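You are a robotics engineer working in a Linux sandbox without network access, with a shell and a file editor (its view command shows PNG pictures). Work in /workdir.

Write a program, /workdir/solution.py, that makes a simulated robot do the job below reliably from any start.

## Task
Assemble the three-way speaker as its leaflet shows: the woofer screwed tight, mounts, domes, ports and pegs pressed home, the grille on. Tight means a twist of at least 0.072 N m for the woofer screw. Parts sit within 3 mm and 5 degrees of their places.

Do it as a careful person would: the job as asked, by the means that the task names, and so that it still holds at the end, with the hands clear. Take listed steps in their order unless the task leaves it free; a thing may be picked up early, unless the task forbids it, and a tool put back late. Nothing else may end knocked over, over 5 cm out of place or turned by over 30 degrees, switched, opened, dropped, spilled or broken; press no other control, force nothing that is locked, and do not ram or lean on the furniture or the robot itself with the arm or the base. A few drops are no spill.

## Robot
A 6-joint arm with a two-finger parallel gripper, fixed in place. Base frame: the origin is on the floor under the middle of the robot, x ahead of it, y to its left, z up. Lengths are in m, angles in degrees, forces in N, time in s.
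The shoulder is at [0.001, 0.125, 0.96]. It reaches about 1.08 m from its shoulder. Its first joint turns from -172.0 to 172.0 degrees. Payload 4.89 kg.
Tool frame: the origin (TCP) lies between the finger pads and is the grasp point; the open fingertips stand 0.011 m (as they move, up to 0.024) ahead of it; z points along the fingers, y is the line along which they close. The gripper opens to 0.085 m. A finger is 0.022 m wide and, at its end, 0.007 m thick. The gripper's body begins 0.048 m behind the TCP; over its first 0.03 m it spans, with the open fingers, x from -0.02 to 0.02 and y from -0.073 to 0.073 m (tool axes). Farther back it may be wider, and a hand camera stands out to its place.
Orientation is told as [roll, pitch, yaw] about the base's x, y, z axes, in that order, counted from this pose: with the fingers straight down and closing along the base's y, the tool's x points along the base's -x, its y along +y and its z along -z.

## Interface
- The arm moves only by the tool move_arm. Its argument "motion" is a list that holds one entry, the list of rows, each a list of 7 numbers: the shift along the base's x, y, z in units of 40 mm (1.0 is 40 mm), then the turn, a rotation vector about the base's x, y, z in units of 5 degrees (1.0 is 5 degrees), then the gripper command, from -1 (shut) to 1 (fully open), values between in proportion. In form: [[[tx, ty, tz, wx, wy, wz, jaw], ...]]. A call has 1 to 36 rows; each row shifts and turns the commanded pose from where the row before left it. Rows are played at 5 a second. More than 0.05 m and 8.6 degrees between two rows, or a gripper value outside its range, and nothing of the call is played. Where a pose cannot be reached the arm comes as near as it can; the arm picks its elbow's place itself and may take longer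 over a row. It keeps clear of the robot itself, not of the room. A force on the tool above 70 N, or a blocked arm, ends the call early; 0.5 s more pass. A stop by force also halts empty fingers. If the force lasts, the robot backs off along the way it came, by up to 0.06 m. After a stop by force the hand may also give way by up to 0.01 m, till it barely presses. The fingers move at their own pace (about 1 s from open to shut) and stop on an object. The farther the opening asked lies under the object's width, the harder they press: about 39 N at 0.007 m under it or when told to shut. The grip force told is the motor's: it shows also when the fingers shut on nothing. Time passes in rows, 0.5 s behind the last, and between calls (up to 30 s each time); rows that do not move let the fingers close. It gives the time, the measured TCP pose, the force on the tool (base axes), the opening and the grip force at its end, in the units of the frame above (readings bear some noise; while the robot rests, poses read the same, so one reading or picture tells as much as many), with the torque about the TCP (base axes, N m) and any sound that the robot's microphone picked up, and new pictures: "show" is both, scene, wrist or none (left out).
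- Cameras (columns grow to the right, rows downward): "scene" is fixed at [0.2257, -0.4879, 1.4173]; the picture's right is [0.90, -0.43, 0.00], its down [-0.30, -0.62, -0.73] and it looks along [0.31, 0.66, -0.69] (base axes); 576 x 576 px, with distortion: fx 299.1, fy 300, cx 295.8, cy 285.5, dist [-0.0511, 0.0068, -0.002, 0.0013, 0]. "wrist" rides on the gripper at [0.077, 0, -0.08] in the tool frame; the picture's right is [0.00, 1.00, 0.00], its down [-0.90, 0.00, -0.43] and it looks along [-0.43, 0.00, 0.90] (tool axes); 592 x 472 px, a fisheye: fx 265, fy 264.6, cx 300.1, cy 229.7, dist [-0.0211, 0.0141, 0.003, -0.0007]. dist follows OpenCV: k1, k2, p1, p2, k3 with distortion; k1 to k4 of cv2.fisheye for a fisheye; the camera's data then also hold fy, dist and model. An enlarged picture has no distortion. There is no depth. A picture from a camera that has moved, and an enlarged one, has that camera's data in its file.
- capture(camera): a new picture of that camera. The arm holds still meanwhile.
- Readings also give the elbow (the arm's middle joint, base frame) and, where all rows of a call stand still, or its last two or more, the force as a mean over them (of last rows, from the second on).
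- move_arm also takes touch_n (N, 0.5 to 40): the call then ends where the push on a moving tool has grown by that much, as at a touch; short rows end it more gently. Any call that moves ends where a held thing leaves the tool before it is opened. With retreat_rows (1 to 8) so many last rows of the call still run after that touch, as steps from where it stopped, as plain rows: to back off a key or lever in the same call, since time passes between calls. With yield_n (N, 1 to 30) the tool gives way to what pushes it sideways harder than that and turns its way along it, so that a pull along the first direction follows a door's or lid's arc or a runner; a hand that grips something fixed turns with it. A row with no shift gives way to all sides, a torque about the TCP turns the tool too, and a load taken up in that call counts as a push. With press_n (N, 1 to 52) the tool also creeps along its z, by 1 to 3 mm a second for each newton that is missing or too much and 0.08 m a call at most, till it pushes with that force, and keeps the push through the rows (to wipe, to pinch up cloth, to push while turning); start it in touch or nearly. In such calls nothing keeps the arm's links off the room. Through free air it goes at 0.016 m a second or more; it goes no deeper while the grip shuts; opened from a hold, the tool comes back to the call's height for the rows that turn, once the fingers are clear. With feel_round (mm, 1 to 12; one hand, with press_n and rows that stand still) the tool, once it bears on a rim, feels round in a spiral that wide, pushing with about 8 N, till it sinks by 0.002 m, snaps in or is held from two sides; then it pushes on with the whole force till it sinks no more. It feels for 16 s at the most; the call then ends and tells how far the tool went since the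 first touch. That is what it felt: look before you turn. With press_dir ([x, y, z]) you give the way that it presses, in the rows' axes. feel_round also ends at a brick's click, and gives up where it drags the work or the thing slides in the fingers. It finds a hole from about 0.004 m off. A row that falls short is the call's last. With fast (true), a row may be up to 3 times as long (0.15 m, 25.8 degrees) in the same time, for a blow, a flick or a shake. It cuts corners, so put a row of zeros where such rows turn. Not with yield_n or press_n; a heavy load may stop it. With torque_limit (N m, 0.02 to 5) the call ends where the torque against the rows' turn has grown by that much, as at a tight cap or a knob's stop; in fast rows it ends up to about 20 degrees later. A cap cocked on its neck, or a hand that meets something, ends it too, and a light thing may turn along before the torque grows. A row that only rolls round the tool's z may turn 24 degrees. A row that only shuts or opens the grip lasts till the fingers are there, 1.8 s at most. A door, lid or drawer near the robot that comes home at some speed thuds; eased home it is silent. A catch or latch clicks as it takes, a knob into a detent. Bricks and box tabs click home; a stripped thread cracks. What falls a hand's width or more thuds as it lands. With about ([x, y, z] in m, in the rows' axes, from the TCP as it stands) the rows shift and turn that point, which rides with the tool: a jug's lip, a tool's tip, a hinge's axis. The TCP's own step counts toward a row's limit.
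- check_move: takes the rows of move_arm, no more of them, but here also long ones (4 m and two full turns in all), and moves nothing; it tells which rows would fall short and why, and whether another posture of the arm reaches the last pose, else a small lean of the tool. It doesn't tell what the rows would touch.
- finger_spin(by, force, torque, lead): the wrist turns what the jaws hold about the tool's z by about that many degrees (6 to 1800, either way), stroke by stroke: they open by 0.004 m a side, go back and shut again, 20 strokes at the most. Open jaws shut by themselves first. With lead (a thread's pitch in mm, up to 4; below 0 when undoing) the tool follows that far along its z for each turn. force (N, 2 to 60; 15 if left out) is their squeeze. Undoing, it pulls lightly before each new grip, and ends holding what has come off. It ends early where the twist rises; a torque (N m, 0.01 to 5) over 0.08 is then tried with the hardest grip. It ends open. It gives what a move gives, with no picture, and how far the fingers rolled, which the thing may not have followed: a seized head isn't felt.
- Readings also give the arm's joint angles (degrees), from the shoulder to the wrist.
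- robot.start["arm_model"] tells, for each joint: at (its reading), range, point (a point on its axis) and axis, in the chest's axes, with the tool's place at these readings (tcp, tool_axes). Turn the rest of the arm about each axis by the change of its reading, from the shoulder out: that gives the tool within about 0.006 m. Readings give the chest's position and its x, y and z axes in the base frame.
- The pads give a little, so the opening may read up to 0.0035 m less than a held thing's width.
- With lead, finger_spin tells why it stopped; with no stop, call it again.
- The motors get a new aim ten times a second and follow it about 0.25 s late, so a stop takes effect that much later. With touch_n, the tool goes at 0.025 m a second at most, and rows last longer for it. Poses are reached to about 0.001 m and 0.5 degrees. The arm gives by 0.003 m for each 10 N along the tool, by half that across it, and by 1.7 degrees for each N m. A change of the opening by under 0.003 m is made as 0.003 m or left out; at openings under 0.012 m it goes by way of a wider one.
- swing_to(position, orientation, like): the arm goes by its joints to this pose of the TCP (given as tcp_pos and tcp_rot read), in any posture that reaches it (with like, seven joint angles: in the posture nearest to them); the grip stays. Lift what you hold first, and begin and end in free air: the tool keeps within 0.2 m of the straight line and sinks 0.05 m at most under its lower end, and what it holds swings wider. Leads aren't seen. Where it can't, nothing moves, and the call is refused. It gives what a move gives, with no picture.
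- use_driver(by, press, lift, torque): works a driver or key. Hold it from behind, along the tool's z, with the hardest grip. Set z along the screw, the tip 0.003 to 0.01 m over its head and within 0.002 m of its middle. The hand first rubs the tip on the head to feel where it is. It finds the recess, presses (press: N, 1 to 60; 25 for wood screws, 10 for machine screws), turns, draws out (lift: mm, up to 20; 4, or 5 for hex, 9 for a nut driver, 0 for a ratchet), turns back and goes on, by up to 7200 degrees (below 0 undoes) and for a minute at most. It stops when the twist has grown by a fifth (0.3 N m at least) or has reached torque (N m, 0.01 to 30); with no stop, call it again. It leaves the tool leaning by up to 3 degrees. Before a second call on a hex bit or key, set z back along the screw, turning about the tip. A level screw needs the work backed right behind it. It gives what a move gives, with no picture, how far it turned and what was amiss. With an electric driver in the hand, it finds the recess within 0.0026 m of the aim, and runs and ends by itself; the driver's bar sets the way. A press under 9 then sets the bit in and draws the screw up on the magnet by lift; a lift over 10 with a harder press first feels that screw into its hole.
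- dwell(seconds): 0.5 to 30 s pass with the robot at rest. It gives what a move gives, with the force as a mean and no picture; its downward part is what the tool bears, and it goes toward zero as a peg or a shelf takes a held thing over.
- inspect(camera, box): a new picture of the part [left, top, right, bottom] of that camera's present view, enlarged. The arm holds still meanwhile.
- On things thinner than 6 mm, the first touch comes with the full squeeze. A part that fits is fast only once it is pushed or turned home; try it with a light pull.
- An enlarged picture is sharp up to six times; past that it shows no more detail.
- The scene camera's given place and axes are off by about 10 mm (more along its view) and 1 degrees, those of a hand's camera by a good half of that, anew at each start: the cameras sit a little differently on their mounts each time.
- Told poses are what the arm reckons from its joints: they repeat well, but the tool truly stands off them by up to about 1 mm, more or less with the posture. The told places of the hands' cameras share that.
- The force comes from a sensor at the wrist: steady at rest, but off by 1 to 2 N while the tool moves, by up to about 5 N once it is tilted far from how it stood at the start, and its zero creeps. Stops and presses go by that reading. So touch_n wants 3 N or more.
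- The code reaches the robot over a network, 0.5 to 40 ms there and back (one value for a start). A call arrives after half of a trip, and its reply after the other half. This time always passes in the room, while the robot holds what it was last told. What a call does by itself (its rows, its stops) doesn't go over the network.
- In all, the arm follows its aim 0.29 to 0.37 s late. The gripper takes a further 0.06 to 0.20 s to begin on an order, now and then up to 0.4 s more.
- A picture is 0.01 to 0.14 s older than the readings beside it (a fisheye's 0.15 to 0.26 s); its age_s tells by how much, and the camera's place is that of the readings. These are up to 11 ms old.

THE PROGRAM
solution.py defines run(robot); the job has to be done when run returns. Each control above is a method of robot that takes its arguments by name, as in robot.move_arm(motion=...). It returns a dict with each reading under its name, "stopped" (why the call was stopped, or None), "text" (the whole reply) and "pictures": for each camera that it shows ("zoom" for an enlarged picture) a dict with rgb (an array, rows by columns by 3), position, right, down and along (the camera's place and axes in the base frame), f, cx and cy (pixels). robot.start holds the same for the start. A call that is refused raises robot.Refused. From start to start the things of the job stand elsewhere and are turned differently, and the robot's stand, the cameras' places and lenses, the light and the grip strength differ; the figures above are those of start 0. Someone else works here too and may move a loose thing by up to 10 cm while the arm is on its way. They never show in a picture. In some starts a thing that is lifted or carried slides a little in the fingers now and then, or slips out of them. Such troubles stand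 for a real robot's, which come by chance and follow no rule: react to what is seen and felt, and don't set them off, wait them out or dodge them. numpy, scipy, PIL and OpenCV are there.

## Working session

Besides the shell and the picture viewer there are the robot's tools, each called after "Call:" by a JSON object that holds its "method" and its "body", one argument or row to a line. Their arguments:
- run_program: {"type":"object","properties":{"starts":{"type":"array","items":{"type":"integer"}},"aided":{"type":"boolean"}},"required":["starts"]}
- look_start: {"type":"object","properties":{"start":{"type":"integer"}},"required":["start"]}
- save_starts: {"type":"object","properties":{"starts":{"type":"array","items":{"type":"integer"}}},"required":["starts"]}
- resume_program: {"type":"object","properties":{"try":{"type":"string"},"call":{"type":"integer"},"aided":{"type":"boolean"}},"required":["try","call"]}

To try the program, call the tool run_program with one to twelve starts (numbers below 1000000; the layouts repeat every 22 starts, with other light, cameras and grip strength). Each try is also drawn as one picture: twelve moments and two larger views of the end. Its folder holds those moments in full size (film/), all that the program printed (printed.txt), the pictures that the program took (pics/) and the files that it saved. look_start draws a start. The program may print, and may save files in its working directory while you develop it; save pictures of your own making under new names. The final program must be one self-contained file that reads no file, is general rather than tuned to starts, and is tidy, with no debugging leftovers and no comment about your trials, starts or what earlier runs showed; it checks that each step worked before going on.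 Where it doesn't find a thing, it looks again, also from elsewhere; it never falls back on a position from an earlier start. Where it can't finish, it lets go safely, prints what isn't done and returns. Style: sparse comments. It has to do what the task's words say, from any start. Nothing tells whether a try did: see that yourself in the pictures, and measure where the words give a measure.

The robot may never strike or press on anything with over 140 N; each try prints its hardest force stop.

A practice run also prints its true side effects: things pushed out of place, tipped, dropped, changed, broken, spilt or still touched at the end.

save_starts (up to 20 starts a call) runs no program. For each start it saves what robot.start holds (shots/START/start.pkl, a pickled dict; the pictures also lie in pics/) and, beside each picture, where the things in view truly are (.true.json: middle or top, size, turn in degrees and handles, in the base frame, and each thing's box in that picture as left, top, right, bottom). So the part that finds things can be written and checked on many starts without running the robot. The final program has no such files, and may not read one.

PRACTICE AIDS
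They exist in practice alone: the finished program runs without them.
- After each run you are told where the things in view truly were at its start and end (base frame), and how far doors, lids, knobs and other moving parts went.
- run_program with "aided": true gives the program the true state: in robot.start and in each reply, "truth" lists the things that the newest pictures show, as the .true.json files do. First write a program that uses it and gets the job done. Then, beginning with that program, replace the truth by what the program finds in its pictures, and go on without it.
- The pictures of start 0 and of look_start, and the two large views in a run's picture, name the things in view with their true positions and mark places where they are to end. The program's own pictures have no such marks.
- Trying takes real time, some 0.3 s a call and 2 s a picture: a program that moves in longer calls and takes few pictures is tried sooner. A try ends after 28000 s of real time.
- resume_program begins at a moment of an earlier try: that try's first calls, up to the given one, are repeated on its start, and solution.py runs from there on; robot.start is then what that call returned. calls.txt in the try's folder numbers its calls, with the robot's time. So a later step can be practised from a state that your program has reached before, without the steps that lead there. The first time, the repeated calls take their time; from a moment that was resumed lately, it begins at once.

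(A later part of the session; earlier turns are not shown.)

```bash
cd /workdir; ls; wc -l src/*; cat lib.py; cat src/a_base.py src/b_shapes.py
```

```text
E1.pkl
__pycache__
collect.py
data
dev.py
held.pkl
lib.py
mont.py
o1
o2
old
pics
runs
shots
show_truth.py
solution.py
src
start0
t1.py
t10.py
t11.py
t12.py
t13.py
t14.py
t15.py
t16.py
t17.py
t18.py
t19.py
t2.py
t20.py
t3.py
t4.py
t5.py
t6.py
t7.py
t8.py
t9.py
v
      0 src/__pycache__
    132 src/a_base.py
    161 src/b_shapes.py
    231 src/c_vision.py
     98 src/d_kit.py
     98 src/e_arm.py
    245 src/f_bench.py
    965 total
import glob,pickle,time,sys
for _f in sorted(glob.glob('/workdir/src/[a-w]_*.py')): exec(compile(open(_f).read(),_f,'exec'))
np.set_printoptions(precision=4,suppress=True,linewidth=200)
NAMES={'cabinet':'three-way cabinet','woofer':'square woofer','grille':'slatted grille','midrange dome':'dome midrange','tweeter dome':'dome tweeter','port':'bass port','peg':'grille peg','screw':'woofer screw'}
def L(s,n): return pickle.load(open(f'/workdir/data/{s}/{n}.pkl','rb'))
def draw(view,things,scale=1):
    im=cv2.resize(view.rgb[...,::-1].copy(),None,fx=scale,fy=scale,interpolation=cv2.INTER_CUBIC)
    for t in things:
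        P,_=t.kind.shape.outline(apply(inverse(t.T),view.eye))
        for u in (view.project(apply(t.T,P))+.5)*scale-.5: cv2.circle(im,(int(u[0]*8),int(u[1]*8)),6,(255,0,255),-1,cv2.LINE_AA,3)
    return im
def tile(ims,cols,size=None,out='/workdir/v/a.png'):
    if size: ims=[cv2.resize(i,None,fx=size/max(i.shape[:2]),fy=size/max(i.shape[:2]),interpolation=cv2.INTER_AREA) for i in ims]
    H=max(i.shape[0] for i in ims);W=max(i.shape[1] for i in ims)
    ims=[cv2.copyMakeBorder(i,0,H-i.shape[0],0,W-i.shape[1],0) for i in ims]
    while len(ims)%cols: ims.append(np.zeros_like(ims[0]))
    cv2.imwrite(out,np.vstack([np.hstack(ims[i:i+cols]) for i in range(0,len(ims),cols)]))
def load_views(s):
    recs=L(s,'recs'); E,g,C=L(s,'cal2'); lens=Lens(mat_tint([p for p in recs if p['tag']=='calwide']),E,g)
    V={}
    for p in recs[2:]:
        v=View(p,lens); hide_hand(v,.085); V.setdefault(p['tag'],[]).append(v)
    return V,C
"""Assembles the three-way speaker: woofer, screws, mounts, domes, ports, pegs and grille, in that order."""
import math
from dataclasses import dataclass, field
from functools import cache, cached_property
from itertools import product

import cv2
import numpy as np
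from scipy import ndimage
from scipy.cluster.vq import kmeans2
from scipy.optimize import least_squares
from scipy.spatial.transform import Rotation

UP = np.array([0.0, 0.0, 1.0])
FINGERS_DOWN = np.diag([-1.0, 1.0, -1.0])
MAX_OPENING = 0.085
DEGREE = math.pi / 180


class Trouble(Exception):
    """A step that did not work out and may be tried again."""


# ---------------------------------------------------------------- geometry

def vec(*values):
    return np.array(values, float)


def dot(a, b):
    return np.einsum("...i,...i->...", a, b)


def norm(v):
    return np.sqrt(dot(v, v))


def unit(v):
    return v / np.maximum(norm(v), 1e-12)[..., None]


def level(v):
    return v * vec(1, 1, 0)


def ramp(value, zero, one):
    return np.clip((value - zero) / (one - zero), 0, 1)


def turn(rotvec):
    return Rotation.from_rotvec(rotvec).as_matrix()


def rotvec_of(matrix):
    return Rotation.from_matrix(matrix).as_rotvec()


def heading(angle):
    return np.stack([np.cos(angle), np.sin(angle), np.zeros_like(angle)], -1)


def azimuth(v):
    return np.arctan2(v[..., 1], v[..., 0])


def wrap(angle, period=2 * math.pi):
    return (angle + period / 2) % period - period / 2


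def angle_between(a, b):
    return np.arccos(np.clip(dot(unit(a), unit(b)), -1, 1))


def align(a, b):
    """The smallest rotation that takes direction a to direction b."""
    return turn(unit(np.cross(a, b)) * angle_between(a, b)[..., None])


def pose(rotation=np.eye(3), position=np.zeros(3)):
    T = np.zeros(np.broadcast_shapes(np.shape(rotation)[:-2], np.shape(position)[:-1]) + (4, 4))
    T[..., :3, :3], T[..., :3, 3], T[..., 3, 3] = rotation, position, 1
    return T


def spun(angle, position=np.zeros(3)):
    return pose(turn(np.multiply.outer(angle, UP)), position)


def inverse(T):
    R = np.swapaxes(T[..., :3, :3], -1, -2)
    return pose(R, -(R @ T[..., :3, 3:])[..., 0])


def apply(T, points):
    """Points moved by one pose, or by each of many poses."""
    points = np.asarray(points, float)
    offset = T[..., None, :3, 3] if T.ndim > 2 and points.ndim > 1 else T[..., :3, 3]
    return points @ np.swapaxes(T[..., :3, :3], -1, -2) + offset


def shifted(T, offset):
    return pose(T[..., :3, :3], T[..., :3, 3] + offset)


def swivelled(T, rotation, pivot):
    return pose(rotation, pivot) @ shifted(T, -pivot)


def axes(z, x):
    """The rotation with this z axis and an x axis as near to the given one as can be."""
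    z = unit(z)
    x = unit(x - z * dot(x, z)[..., None])
    return np.stack([x, np.cross(z, x), z], -1)


def between(A, B, shares):
    rotation = turn(np.multiply.outer(shares, rotvec_of(B[:3, :3] @ A[:3, :3].T))) @ A[:3, :3]
    return pose(rotation, A[:3, 3] + np.multiply.outer(shares, B[:3, 3] - A[:3, 3]))


def gap(A, B):
    cosine = ((A[..., :3, :3] * B[..., :3, :3]).sum((-1, -2)) - 1) / 2
    return norm(B[..., :3, 3] - A[..., :3, 3]), np.arccos(np.clip(cosine, -1, 1))


def lookup(image, uv, border=0.0):
    """Bilinear samples of an image at pixel positions of any shape."""
    flat = np.clip(uv.reshape(-1, 2), -9, 9999).astype(np.float32)
    count = len(flat)
    flat = np.concatenate([flat, np.zeros((256 - count % 256, 2), np.float32)]).reshape(-1, 256, 2)
    values = cv2.remap(image, flat, None, cv2.INTER_LINEAR, borderValue=(border,) * 4)
    return values.reshape(-1, *image.shape[2:])[:count].reshape(uv.shape[:-1] + image.shape[2:])


# ---------------------------------------------------------------- shapes (drawn in mm, used in m)

CORNERS = [(1, 1), (-1, 1), (-1, -1), (1, -1)]


def circle(x, y, z, radius, count=None, span=(0, 2 * math.pi)):
    count = count or int(np.clip(radius * 2.2, 14, 56))
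    angles = span[0] + (np.arange(count) + 0.5) / count * (span[1] - span[0])
    return (vec(x, y, z) + radius * heading(angles)) / 1000, heading(angles + math.pi / 2)


def stroke(a, b, count):
    shares = (np.arange(count)[:, None] + 0.5) / count
    return (a + shares * (b - a)) / 1000, np.tile(unit(b - a), (count, 1))


def rectangle(x, y, z, half_x, half_y, pitch=10, rounding=0):
    centres = [vec(x + sx * (half_x - rounding), y + sy * (half_y - rounding), z) for sx, sy in CORNERS]
    curves = []
    for k, (a, b) in enumerate(zip(centres, centres[1:] + centres[:1])):
        start, end = k * math.pi / 2, (k + 1) * math.pi / 2
        out = rounding * heading(end)
        curves.append(stroke(a + out, b + out, max(2, int(math.dist(a, b) / pitch))))
        if rounding:
            curves.append(circle(*a, rounding, 6, (start, end)))
    return curves


def joined(curves):
    return tuple(np.vstack(part) for part in zip(*curves))


class Section:
    """The signed distance from a polygon with holes."""
    RIM = 4

    def __init__(self, outline, holes=(), cell=0.05):
        self.low, self.high, self.cell = outline.min(0) - self.RIM, outline.max(0) + self.RIM, cell
        solid = np.zeros(((self.high - self.low) / cell).astype(int)[::-1] + 2, np.uint8)
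        for polygon, value in [(outline, 1)] + [(hole, 0) for hole in holes]:
            cv2.fillPoly(solid, [np.round((polygon - self.low) / cell).astype(np.int32)], value)
        outer, inner = (cv2.distanceTransform(mask, cv2.DIST_L2, 5) for mask in (1 - solid, solid))
        self.field = (outer - np.maximum(inner - 1, 0)) * np.float32(cell / 1000)

    def distance(self, spots):
        held = np.clip(spots * 1000, self.low, self.high)
        beyond = norm(spots - held / 1000)
        near = lookup(self.field, (held - self.low) / self.cell)
        return np.where(beyond > 1e-9, np.hypot(near, beyond) * 0.3 + (near + beyond) * 0.7, near)


class Shape:
    middle, radius, symmetry = np.zeros(3), 0.0, 0

    def distance(self, points):
        raise NotImplementedError

    def unhidden(self, points, eye):
        rays = unit(eye - points)
        nearest = dot(self.middle - points, rays)
        first = np.maximum(nearest - self.radius, 0)
        steps = first[:, None] + np.maximum(nearest + self.radius - first, 0)[:, None] * np.linspace(0, 1, 40) ** 1.5
        return self.distance(points[:, None] + steps[..., None] * rays[:, None]).min(1) > -0.00015

    @cached_property
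    def skin(self):
        """Points spread over the surface."""
        pitch = min(self.radius / 7, 0.007)
        span = np.arange(-self.radius, self.radius, pitch)
        points = self.middle + np.stack(np.meshgrid(span, span, span), -1).reshape(-1, 3)
        points = points[np.abs(self.distance(points) - 0.1 * pitch) < 0.6 * pitch]
        for _ in range(3):
            slope = np.stack([self.distance(points + e) - self.distance(points - e) for e in np.eye(3) * 3e-4], -1)
            points = points - unit(slope) * self.distance(points)[:, None]
        return points[np.abs(self.distance(points)) < 3e-4]


class Lathe(Shape):
    """A turned part, z up as it is fitted. The profile runs (radius, height) up the outside, down the inside."""

    def __init__(self, *profile):
        self.profile = np.array(profile, float)
        self.width, self.height = self.profile.max(0) * (0.002, 0.001)
        self.middle, self.radius = UP * self.height / 2, math.hypot(self.width, self.height) / 2
        self.section = Section(np.where(self.profile[:, :1] > 0, self.profile, self.profile - (9, 0)))

    def distance(self, points):
        return self.section.distance(np.stack([norm(points[..., :2]), points[..., 2]], -1))

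    def outline(self, eye):
        curves, pitch = [], self.radius * 1000 / 22
        out, bearing = norm(eye[:2]) * 1000 + 1e-6, azimuth(eye)
        for before, here, after in zip(np.roll(self.profile, 1, 0), self.profile, np.roll(self.profile, -1, 0)):
            if here[0] == 0:
                continue
            entry, leave = unit(here - before), unit(after - here)
            if entry[0] * leave[1] - entry[1] * leave[0] > 0.6:
                curves.append(circle(0, 0, here[1], here[0], int(np.clip(5 * here[0] / pitch, 14, 72))))
            if leave[1] > 0.1:
                cosine = (here[0] + leave[0] / leave[1] * (eye[2] * 1000 - here[1])) / out
                for side in (1, -1) if abs(cosine) < 1 else ():
                    way = heading(bearing + side * math.acos(cosine))
                    count = int(math.dist(here, after) / pitch) + 1
                    curves.append(stroke(way * here[0] + UP * here[1], way * after[0] + UP * after[1], count))
        points, tangents = joined(curves)
        keep = self.unhidden(points, eye)
        return points[keep], tangents[keep]

    def lying(self):
        """The pose in which it lies on its side, its top toward +x."""
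        solid = np.vstack([self.profile, self.profile * (-1, 1)]) / 1000
        rises = np.arange(-30, 30, 0.2) * DEGREE
        drops = ((self.middle[2] - solid[:, 1]) * np.sin(rises)[:, None] + solid[:, 0] * np.cos(rises)[:, None]).max(1)
        rotation = turn(vec(0, math.pi / 2 - rises[drops.argmin()], 0))
        return pose(rotation, UP * drops.min() - rotation @ self.middle)


class Board(Shape):
    """A plate with round holes and slots, its origin in the middle of its underside."""

    def __init__(self, size, holes=(), slots=(), rounding=0, symmetry=2):
        length, width, height = size
        self.width, self.height, self.symmetry = width / 1000, height / 1000, symmetry
        self.middle, self.radius, self.half = UP * self.height / 2, norm(vec(*size)) / 2000, vec(length, width) / 2000

        def drawn(pitch, count):
            return ([joined(rectangle(0, 0, height, length / 2, width / 2, pitch, rounding))]
                    + [circle(x, y, height, radius, count) for x, y, radius in holes]
                    + [joined(rectangle(x, y, height, *half, pitch)) for x, y, *half in slots])

        self.curves = joined(drawn(length / 28, None))
        polygons = [points[:, :2] * 1000 for points, _ in drawn(0.4, 90)]
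        self.section = Section(cv2.convexHull(polygons[0].astype(np.float32))[:, 0], polygons[1:], 0.2)

    def distance(self, points):
        across, along = self.section.distance(points[..., :2]), np.abs(points[..., 2] - self.middle[2]) - self.middle[2]
        return np.hypot(np.maximum(across, 0), np.maximum(along, 0)) + np.minimum(np.maximum(across, along), 0)

    def outline(self, eye):
        return self.curves


class Woofer(Shape):
    middle, radius, width, height, symmetry = UP * 0.035, 0.065, 0.093, 0.066, 4
    SEAT, FACE = 0.0435, 0.0475
    HOLES = np.array([(0.037 * sx, 0.037 * sy, 0.0475) for sx, sy in CORNERS])

    def __init__(self):
        self.body = Lathe((0, 0), (30, 0), (30, 20), (37, 43.5), (30, 43.5), (10, 38), (10, 57), (8.7, 61.5), (5, 65),
                          (0, 66))
        self.frame = Board((94, 94, 4), [(37 * sx, 37 * sy, 2.75) for sx, sy in CORNERS] + [(0, 0, 30.2)], rounding=11)

    def distance(self, points):
        return np.minimum(self.frame.distance(points - UP * self.SEAT), self.body.distance(points))

    def outline(self, eye):
        points, tangents = self.frame.curves
        keep = self.unhidden(points + UP * self.SEAT, eye)
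        return points[keep] + UP * self.SEAT, tangents[keep]wc: src/__pycache__: Is a directory
```

```bash
cd /workdir; cat src/c_vision.py src/d_kit.py
```

```text
# ---------------------------------------------------------------- pictures and outline fitting

def told_camera(picture):
    return pose(axes(vec(*picture["along"]), vec(*picture["right"])), picture["position"])


def chroma(rgb):
    red, green, blue = cv2.split(np.log(cv2.GaussianBlur(rgb.astype(np.float32), (0, 0), 0.8) + 8))
    return green - red, green - blue


def mat_tint(pictures):
    """The chroma that the green mat has in one camera's pictures."""
    a, b = (np.concatenate([c.ravel() for c in part]) for part in zip(*(chroma(p["rgb"]) for p in pictures)))
    green = (a + b > 0.24) & (a > 0.09) & (b > 0.04)
    return (float(np.median(a[green])), float(np.median(b[green]))) if green.mean() > 0.01 else (0.19, 0.16)


@dataclass
class Lens:
    """How the hand camera differs from what is told of it."""
    tint: tuple
    correction: np.ndarray = field(default_factory=pose)
    gain: float = 1.0


class View:
    """A picture, the pose of its camera, and the part of it that is not hidden."""

    def __init__(self, picture, lens):
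        self.rgb, self.lens = np.asarray(picture["rgb"]), lens
        self.told = told_camera(picture)
        self.focal = vec(picture["f"], picture.get("fy", picture["f"]))
        self.centre = vec(picture["cx"], picture["cy"]) - 0.5
        self.fisheye = picture["dist"] if picture.get("model") == "fisheye" else None
        self.clear = np.pad(np.ones(np.array(self.rgb.shape[:2]) - 6, np.uint8), 3)
        if self.fisheye is not None:
            rows, columns = np.indices(self.clear.shape)
            self.clear[np.hypot(columns - self.centre[0], rows - self.centre[1]) > 1.06 * self.focal[0]] = 0
        self.slopes, self.colours = {}, {}

    @property
    def camera(self):
        return self.told @ self.lens.correction

    @property
    def eye(self):
        return self.camera[:3, 3]

    def project(self, points, lens=None):
        lens = lens or self.lens
        local = apply(inverse(self.told @ lens.correction), points)
        xy = local[..., :2] / np.maximum(local[..., 2:], 1e-4)
        if self.fisheye is not None:
            radius = np.maximum(norm(xy), 1e-9)
            theta = np.arctan(radius)
            xy = xy * (theta / radius * np.polyval([*self.fisheye[::-1], 1], theta ** 2))[..., None]
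        return np.clip(xy * self.focal * lens.gain + self.centre, -5000, 5000)

    def sees(self, points):
        return lookup(self.clear, self.project(points)) > 0

    def pixel_size(self, point):
        local = apply(inverse(self.camera), point)
        return (max(local[2], 1e-3) if self.fisheye is None else norm(local)) / self.focal[0]

    def cover(self, image, points, value):
        cv2.fillConvexPoly(image, cv2.convexHull(np.round(self.project(points)).astype(np.int32)), value)

    def colour(self, material):
        """How much each pixel looks like this material, from 0 to 255."""
        if material not in self.colours:
            a, b = (channel - offset for channel, offset in zip(chroma(self.rgb), self.lens.tint))
            mat = ramp(np.hypot(a, b), 0.1, 0.06)
            grey = ramp(a, -0.04, -0.11) * ramp(a, -0.33, -0.27) * ramp(b, 0.05, -0.02)
            daylight = (self.rgb[..., 1] * mat).sum() / mat.sum() if mat.mean() > 0.02 else 125
            shares = {"mat": mat, "grey": grey, "black": grey * ramp(self.rgb[..., 1] / daylight, 1.0, 0.8),
                      "brass": ramp(b, 0.25, 0.6), "walnut": ramp(a, -0.3, -0.44) * ramp(b, 0.3, 0.2),
                      "wood": ramp(a, -0.2, -0.28) * ramp(b, 0.03, 0.1)}
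            self.colours[material] = (255 * shares[material]).astype(np.uint8)
        return self.colours[material]

    def shows(self, material, points):
        return lookup(self.colour(material) * self.clear, self.project(points)) / np.float32(255)

    def slope(self, blur):
        """Derivatives along the columns and rows of brightness and two colour differences."""
        if blur not in self.slopes:
            rgb = cv2.GaussianBlur(self.rgb.astype(np.float32), (0, 0), blur)
            light = rgb.mean(2)
            scale = 260 / (light + 40)
            tones = np.dstack([130 * np.log(light + 40), (rgb[..., 0] - rgb[..., 1]) * scale,
                               (rgb[..., 2] - rgb[..., 1]) * scale * 0.6])
            self.slopes[blur] = [(cv2.Scharr(tones, -1, *order, scale=blur) / 2).astype(np.int16)
                                 for order in ((1, 0), (0, 1))]
        return self.slopes[blur]


class Edges:
    """The picture's edges along the normals of a model's outline."""

    def __init__(self, view, shape, T, reach, occluders=()):
        points, tangents = shape.outline(apply(inverse(T), view.eye))
        points, tangents = apply(T, points), tangents @ T[:3, :3].T
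        keep = view.sees(points)
        for other in occluders:
            keep[keep] = other.unhidden(points[keep], view.eye)
        self.view, self.points = view, points[keep]
        self.uv = view.project(self.points)
        self.normals = unit(view.project(self.points + 1e-4 * tangents[keep]) - self.uv)[:, ::-1] * vec(1, -1)
        self.step = 0.5 if reach < 12 else 1.0
        half = int(reach / self.step) + 2
        self.offsets = np.arange(-half, half + 1) * self.step
        spots = self.uv[:, None] + self.offsets[:, None] * self.normals[:, None]
        dx, dy = (lookup(d, spots) / 16 for d in view.slope(0.8 if reach < 12 else 1.2))
        nx, ny = self.normals[:, 0, None, None], self.normals[:, 1, None, None]
        self.strength = norm(dx * nx + dy * ny)
        peak = self.strength >= ndimage.maximum_filter1d(self.strength, 5, axis=1)
        peak[:, [0, -1]] = False
        clean = np.maximum(self.strength - norm(dy * nx - dx * ny) - 1, 0) * peak * lookup(view.clear, spots)
        within = int(max(1.5, 0.0008 / view.pixel_size(T[:3, 3])) / self.step)
        shadow = ndimage.minimum_filter1d(lookup(view.colour("mat"), spots), 2 * within + 1, axis=1) / 255
        self.weight = clean / (clean + 4) * (1 - 0.85 * shadow)

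    def rates(self, twists, pivot):
        """Pixels along the normals for a unit of each twist."""
        moves = twists[:, None, :3] + np.cross(twists[:, None, 3:], self.points - pivot)
        return dot(self.view.project(self.points + 1e-3 * moves) - self.uv, self.normals).T * 1e3

    def agreement(self, shifts, width):
        table = ndimage.gaussian_filter1d(self.weight, width / self.step, axis=1, mode="constant")
        table = np.minimum(table * 2.5 * width / self.step,
                           ndimage.maximum_filter1d(self.weight, int(4 * width / self.step) | 1, axis=1))
        table[:, [0, -1]] = 0
        index = np.clip((shifts - self.offsets[0]) / self.step + 0.5, 0, len(self.offsets) - 1).astype(int)
        return np.take_along_axis(table, index, 1).sum(0)

    def nearest(self, width):
        """For each outline point, the offset of the likeliest edge and its weight."""
        score = self.weight * np.exp(-0.5 * (self.offsets / width) ** 2)
        best, rows = score[:, 1:-1].argmax(1) + 1, np.arange(len(score))
        a, b, c = (self.strength[rows, best + k] for k in (-1, 0, 1))
        fraction = np.clip(0.5 * (a - c) / np.minimum(a - 2 * b + c, -1e-6), -0.5, 0.5)
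        return self.offsets[best] + fraction * self.step, self.weight[rows, best]


def freedoms(slides=(), turns=()):
    """Twists, each scaled to its expected size: slides in metres, turns in radians."""
    return np.array([np.r_[s, 0, 0, 0] for s in slides] + [np.r_[0, 0, 0, t] for t in turns], float)


def on_plane(slide, spin, rise, turns=()):
    return freedoms(np.diag([slide, slide, rise]), [UP * spin, *turns])


def twisted(T, twist, pivot):
    return shifted(swivelled(T, turn(twist[3:]), pivot), twist[:3])


def fit(shape, T, views, twists, occluders=(), pivot=None):
    """The pose near T at which the shape's outline lies on the pictures' edges, and the share that does."""
    pivot = apply(T, shape.middle) if pivot is None else pivot
    extent = norm(norm(twists[:, :3]) + shape.radius * norm(twists[:, 3:]))
    pixel = min((view.pixel_size(pivot) for view in views), default=1.0)
    random = np.random.default_rng(0)
    state = np.zeros(len(twists))

    def survey(reach):
        now = twisted(T, state @ twists, pivot)
        found = [Edges(view, shape, now, reach, occluders) for view in views]
        found = [edges for edges in found if len(edges.points)]
        return found, [edges.rates(twists, pivot + state @ twists[:, :3]) for edges in found]

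    spread = 1.0
    while spread * extent / pixel > 1.2:
        found, rates = survey(min(2.5 * spread * extent / pixel + 2, 150))
        if not found:
            return T, 0.0
        guesses, scatter = np.zeros((1, len(twists))), spread
        for _ in range(3):
            guesses = np.repeat(guesses, 1200 // len(guesses), 0)
            guesses = guesses + scatter * random.normal(size=guesses.shape)
            width = max(0.16 * scatter * extent / pixel, 0.8)
            score = sum(edges.agreement(rate @ guesses.T, width) for edges, rate in zip(found, rates))
            score = score - 0.004 * score.max() * ((state + guesses) ** 2).sum(1)
            guesses, scatter = guesses[np.argsort(-score)[:20]], scatter * 0.4
        state += guesses[0]
        spread *= 0.2
    for width in (2.0, 1.5, 1.2, 1.0):
        found, rates = survey(4)
        if not found:
            return T, 0.0
        offsets, weights = (np.concatenate(x) for x in zip(*(edges.nearest(width) for edges in found)))
        rate, change = np.vstack(rates), np.zeros(len(twists))
        for _ in range(4):
            trust = weights / (1 + ((offsets - rate @ change) / (0.6 * width)) ** 2)
            change = np.linalg.solve(rate.T @ (rate * trust[:, None]) + 4 * np.eye(len(twists)),
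                                     rate.T @ (trust * offsets) - 4 * state)
        state += change
    hits = (weights > 0.2) & (np.abs(offsets - rate @ change) < max(1.2, 0.00025 / pixel))
    return twisted(T, state @ twists, pivot), hits.sum() / max(len(hits), 40)


def calibrate(views, shape, T, doubt):
    """Corrects the views' lens from a level shape that they show from several sides; gives the shape's pose."""
    matches, lens = [], views[0].lens
    for view in views:
        if view.sees(apply(T, shape.curves[0])).mean() > 0.4:
            seen, quality = fit(shape, T, [view], freedoms(np.eye(3) * doubt, np.eye(3) * 0.012))
            if quality > 0.55:
                edges = Edges(view, shape, seen, 4)
                offsets, weights = edges.nearest(1.0)
                matches.append((view, apply(inverse(seen), edges.points), edges.uv + offsets[:, None] * edges.normals,
                                edges.normals * (weights * (np.abs(offsets) < 1.5))[:, None]))
    if len(matches) < 6:
        raise Trouble("the cabinet was not seen from enough sides")

    def unpack(x):
        return Lens(lens.tint, pose(turn(x[3:6]), x[:3]), 1 + x[6]), twisted(T, np.r_[x[7:10], 0, 0, x[10]], T[:3, 3])

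    def errors(x):
        guess, place = unpack(x)
        return np.concatenate([dot(view.project(apply(place, points), guess) - uv, normals)
                               for view, points, uv, normals in matches] + [x[3:7] * 100])

    rough = least_squares(errors, np.zeros(11), x_scale=0.001).x
    best, T = unpack(least_squares(errors, rough, x_scale=0.001, loss="soft_l1", f_scale=0.3).x)
    lens.correction, lens.gain = best.correction, best.gain
    return T


# ---------------------------------------------------------------- the kit

@dataclass(eq=False)
class Kind:
    name: str
    shape: Shape
    colour: str
    count: int = 1
    seats: list = ()            # where it ends up, in mm in the cabinet's frame
    travel: float = 0.0         # from the mouth of its hole to its seat
    release: tuple = ()         # how far above its seat it may be let go, best first
    grips: tuple = ()           # (height along its axis, width there)
    straddle: tuple = ()        # (height, opening) at which the fingertips bear on it

    @cached_property
    def rests(self):
        """The poses in which it can rest on a level surface; the first is how it is laid out."""
        if not isinstance(self.shape, Lathe):
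            return [pose()]
        lying, inverted = self.shape.lying(), pose(FINGERS_DOWN, UP * self.shape.height)
        return [lying, pose(), inverted] if self.shape.height > self.shape.width else [pose(), lying, inverted]


def cup(body, flange, bore, height):
    return Lathe((0, 0), (body - 1, 0), (body, 1), (body, height - 6), (flange, height - 6), (flange, height),
                 (bore, height), (bore, 3), (0, 3))


def dome(body, flange, recess, height):
    return Lathe((0, 0), (body - 1, 0), (body, 1), (body, height - 8), (flange, height - 8), (flange, height - 1),
                 (flange - 1, height), (recess, height), (recess - 1.5, height - 1.5), (0, height - 1.5))


def block(length, pitch, radius):
    return Board((length, 36, 20), [(pitch * (k - 1.5), 0, radius) for k in range(4)])


PEG_HOLES = [(126 * sx, 66 * sy) for sx, sy in CORNERS]
SCREW_HOLES = [(-62 + 37 * sx, 37 * sy) for sx, sy in CORNERS]
PORT_HOLES = [(68, 49), (68, -49)]
CABINET_HOLES = ([(x, y, 4.1) for x, y in PEG_HOLES] + [(x, y, 2.5) for x, y in SCREW_HOLES]
                 + [(x, y, 13.1) for x, y in PORT_HOLES] + [(-62, 0, 38.2), (24, 0, 26.1), (100, 0, 18.1)])

CABINET = Kind("cabinet", Board((280, 160, 76), CABINET_HOLES, symmetry=1), "wood")
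BLOCKS = [Kind("peg block", block(170, 42, 4.4), "wood"), Kind("screw block", block(140, 34, 2.8), "wood")]
WOOFER = Kind("woofer", Woofer(), "grey", 1, [(-62, 0, 32.5)], 0.0435, (0.0,), [(0.056, 0.02)])
SCREW = Kind("screw", Lathe((0, 0), (1.8, 0), (2.4, 0.6), (2.4, 16), (4.5, 16), (4.5, 18.9), (3.3, 20.1), (0, 20.1)),
             "grey", 4, [(x, y, 64) for x, y in SCREW_HOLES], 0.016, (0.0085, 0.0105), [(0.0172, 0.009)])
MOUNTS = [Kind("midrange mount", cup(26, 30, 23, 40), "black", 1, [(24, 0, 42)], 0.034, (0.003, 0.012),
               [(0.038, 0.06)], (0.040, 0.042)),
          Kind("tweeter mount", cup(18, 22, 15, 30), "black", 1, [(100, 0, 52)], 0.024, (0.003, 0.012),
               [(0.028, 0.044)], (0.030, 0.028))]
DOMES = [Kind("midrange dome", dome(22.5, 28, 17, 34), "grey", 1, [(24, 0, 56)], 0.026, (0.003, 0.012),
              [(0.031, 0.056)], (0.034, 0.037)),
         Kind("tweeter dome", dome(14.5, 20, 12, 24), "grey", 1, [(100, 0, 66)], 0.016, (0.003, 0.008),
              [(0.021, 0.04)], (0.024, 0.025))]
PORT = Kind("port", Lathe((10, 0), (12, 0), (13, 1), (13, 45), (17.5, 45), (17.5, 53), (10, 53)), "grey", 2,
            [(x, y, 31) for x, y in PORT_HOLES], 0.045, (0.003, 0.012, 0.022), [(0.049, 0.035)], (0.053, 0.02))
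PEG = Kind("peg", Lathe((0, 0), (3.1, 0), (3.9, 0.8), (3.9, 10), (6.9, 10), (6.9, 40), (2.9, 40), (2.9, 48), (1.2, 51),
                        (0, 51)),
           "brass", 4, [(x, y, 66) for x, y in PEG_HOLES], 0.010, (0.003,), [(0.026, 0.0138), (0.034, 0.0138)],
           (0.040, 0.0085))
GRILLE = Kind("grille", Board((280, 160, 10), [(x, y, 3.3) for x, y in PEG_HOLES],
                              [(0, 29.3 * k, 112, 10.3) for k in range(-2, 3)]),
              "walnut", 1, [(0, 0, 106)], 0.011, (0.0,))
PARTS = [WOOFER, SCREW, *MOUNTS, *DOMES, PORT, PEG, GRILLE]


@dataclass(eq=False)
class Thing:
    kind: Kind
    T: np.ndarray
    seat: np.ndarray = None     # its seat in the cabinet's frame, once it is in its hole
    views: list = field(default_factory=list)

    @property
    def centre(self):
        return apply(self.T, self.kind.shape.middle)

    @property
    def skin(self):
        return apply(self.T, self.kind.shape.skin)

    @property
    def lying(self):
        return abs(self.T[2, 2]) < 0.7

    def distance(self, points):
        return self.kind.shape.distance(apply(inverse(self.T), points))

    def unhidden(self, points, eye):
        ray = unit(eye - points)
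        keep = norm(np.cross(self.centre - points, ray)) > self.kind.shape.radius
        if not keep.all():
            keep[~keep] = self.kind.shape.unhidden(apply(inverse(self.T), points[~keep]), apply(inverse(self.T), eye))
        return keep
```

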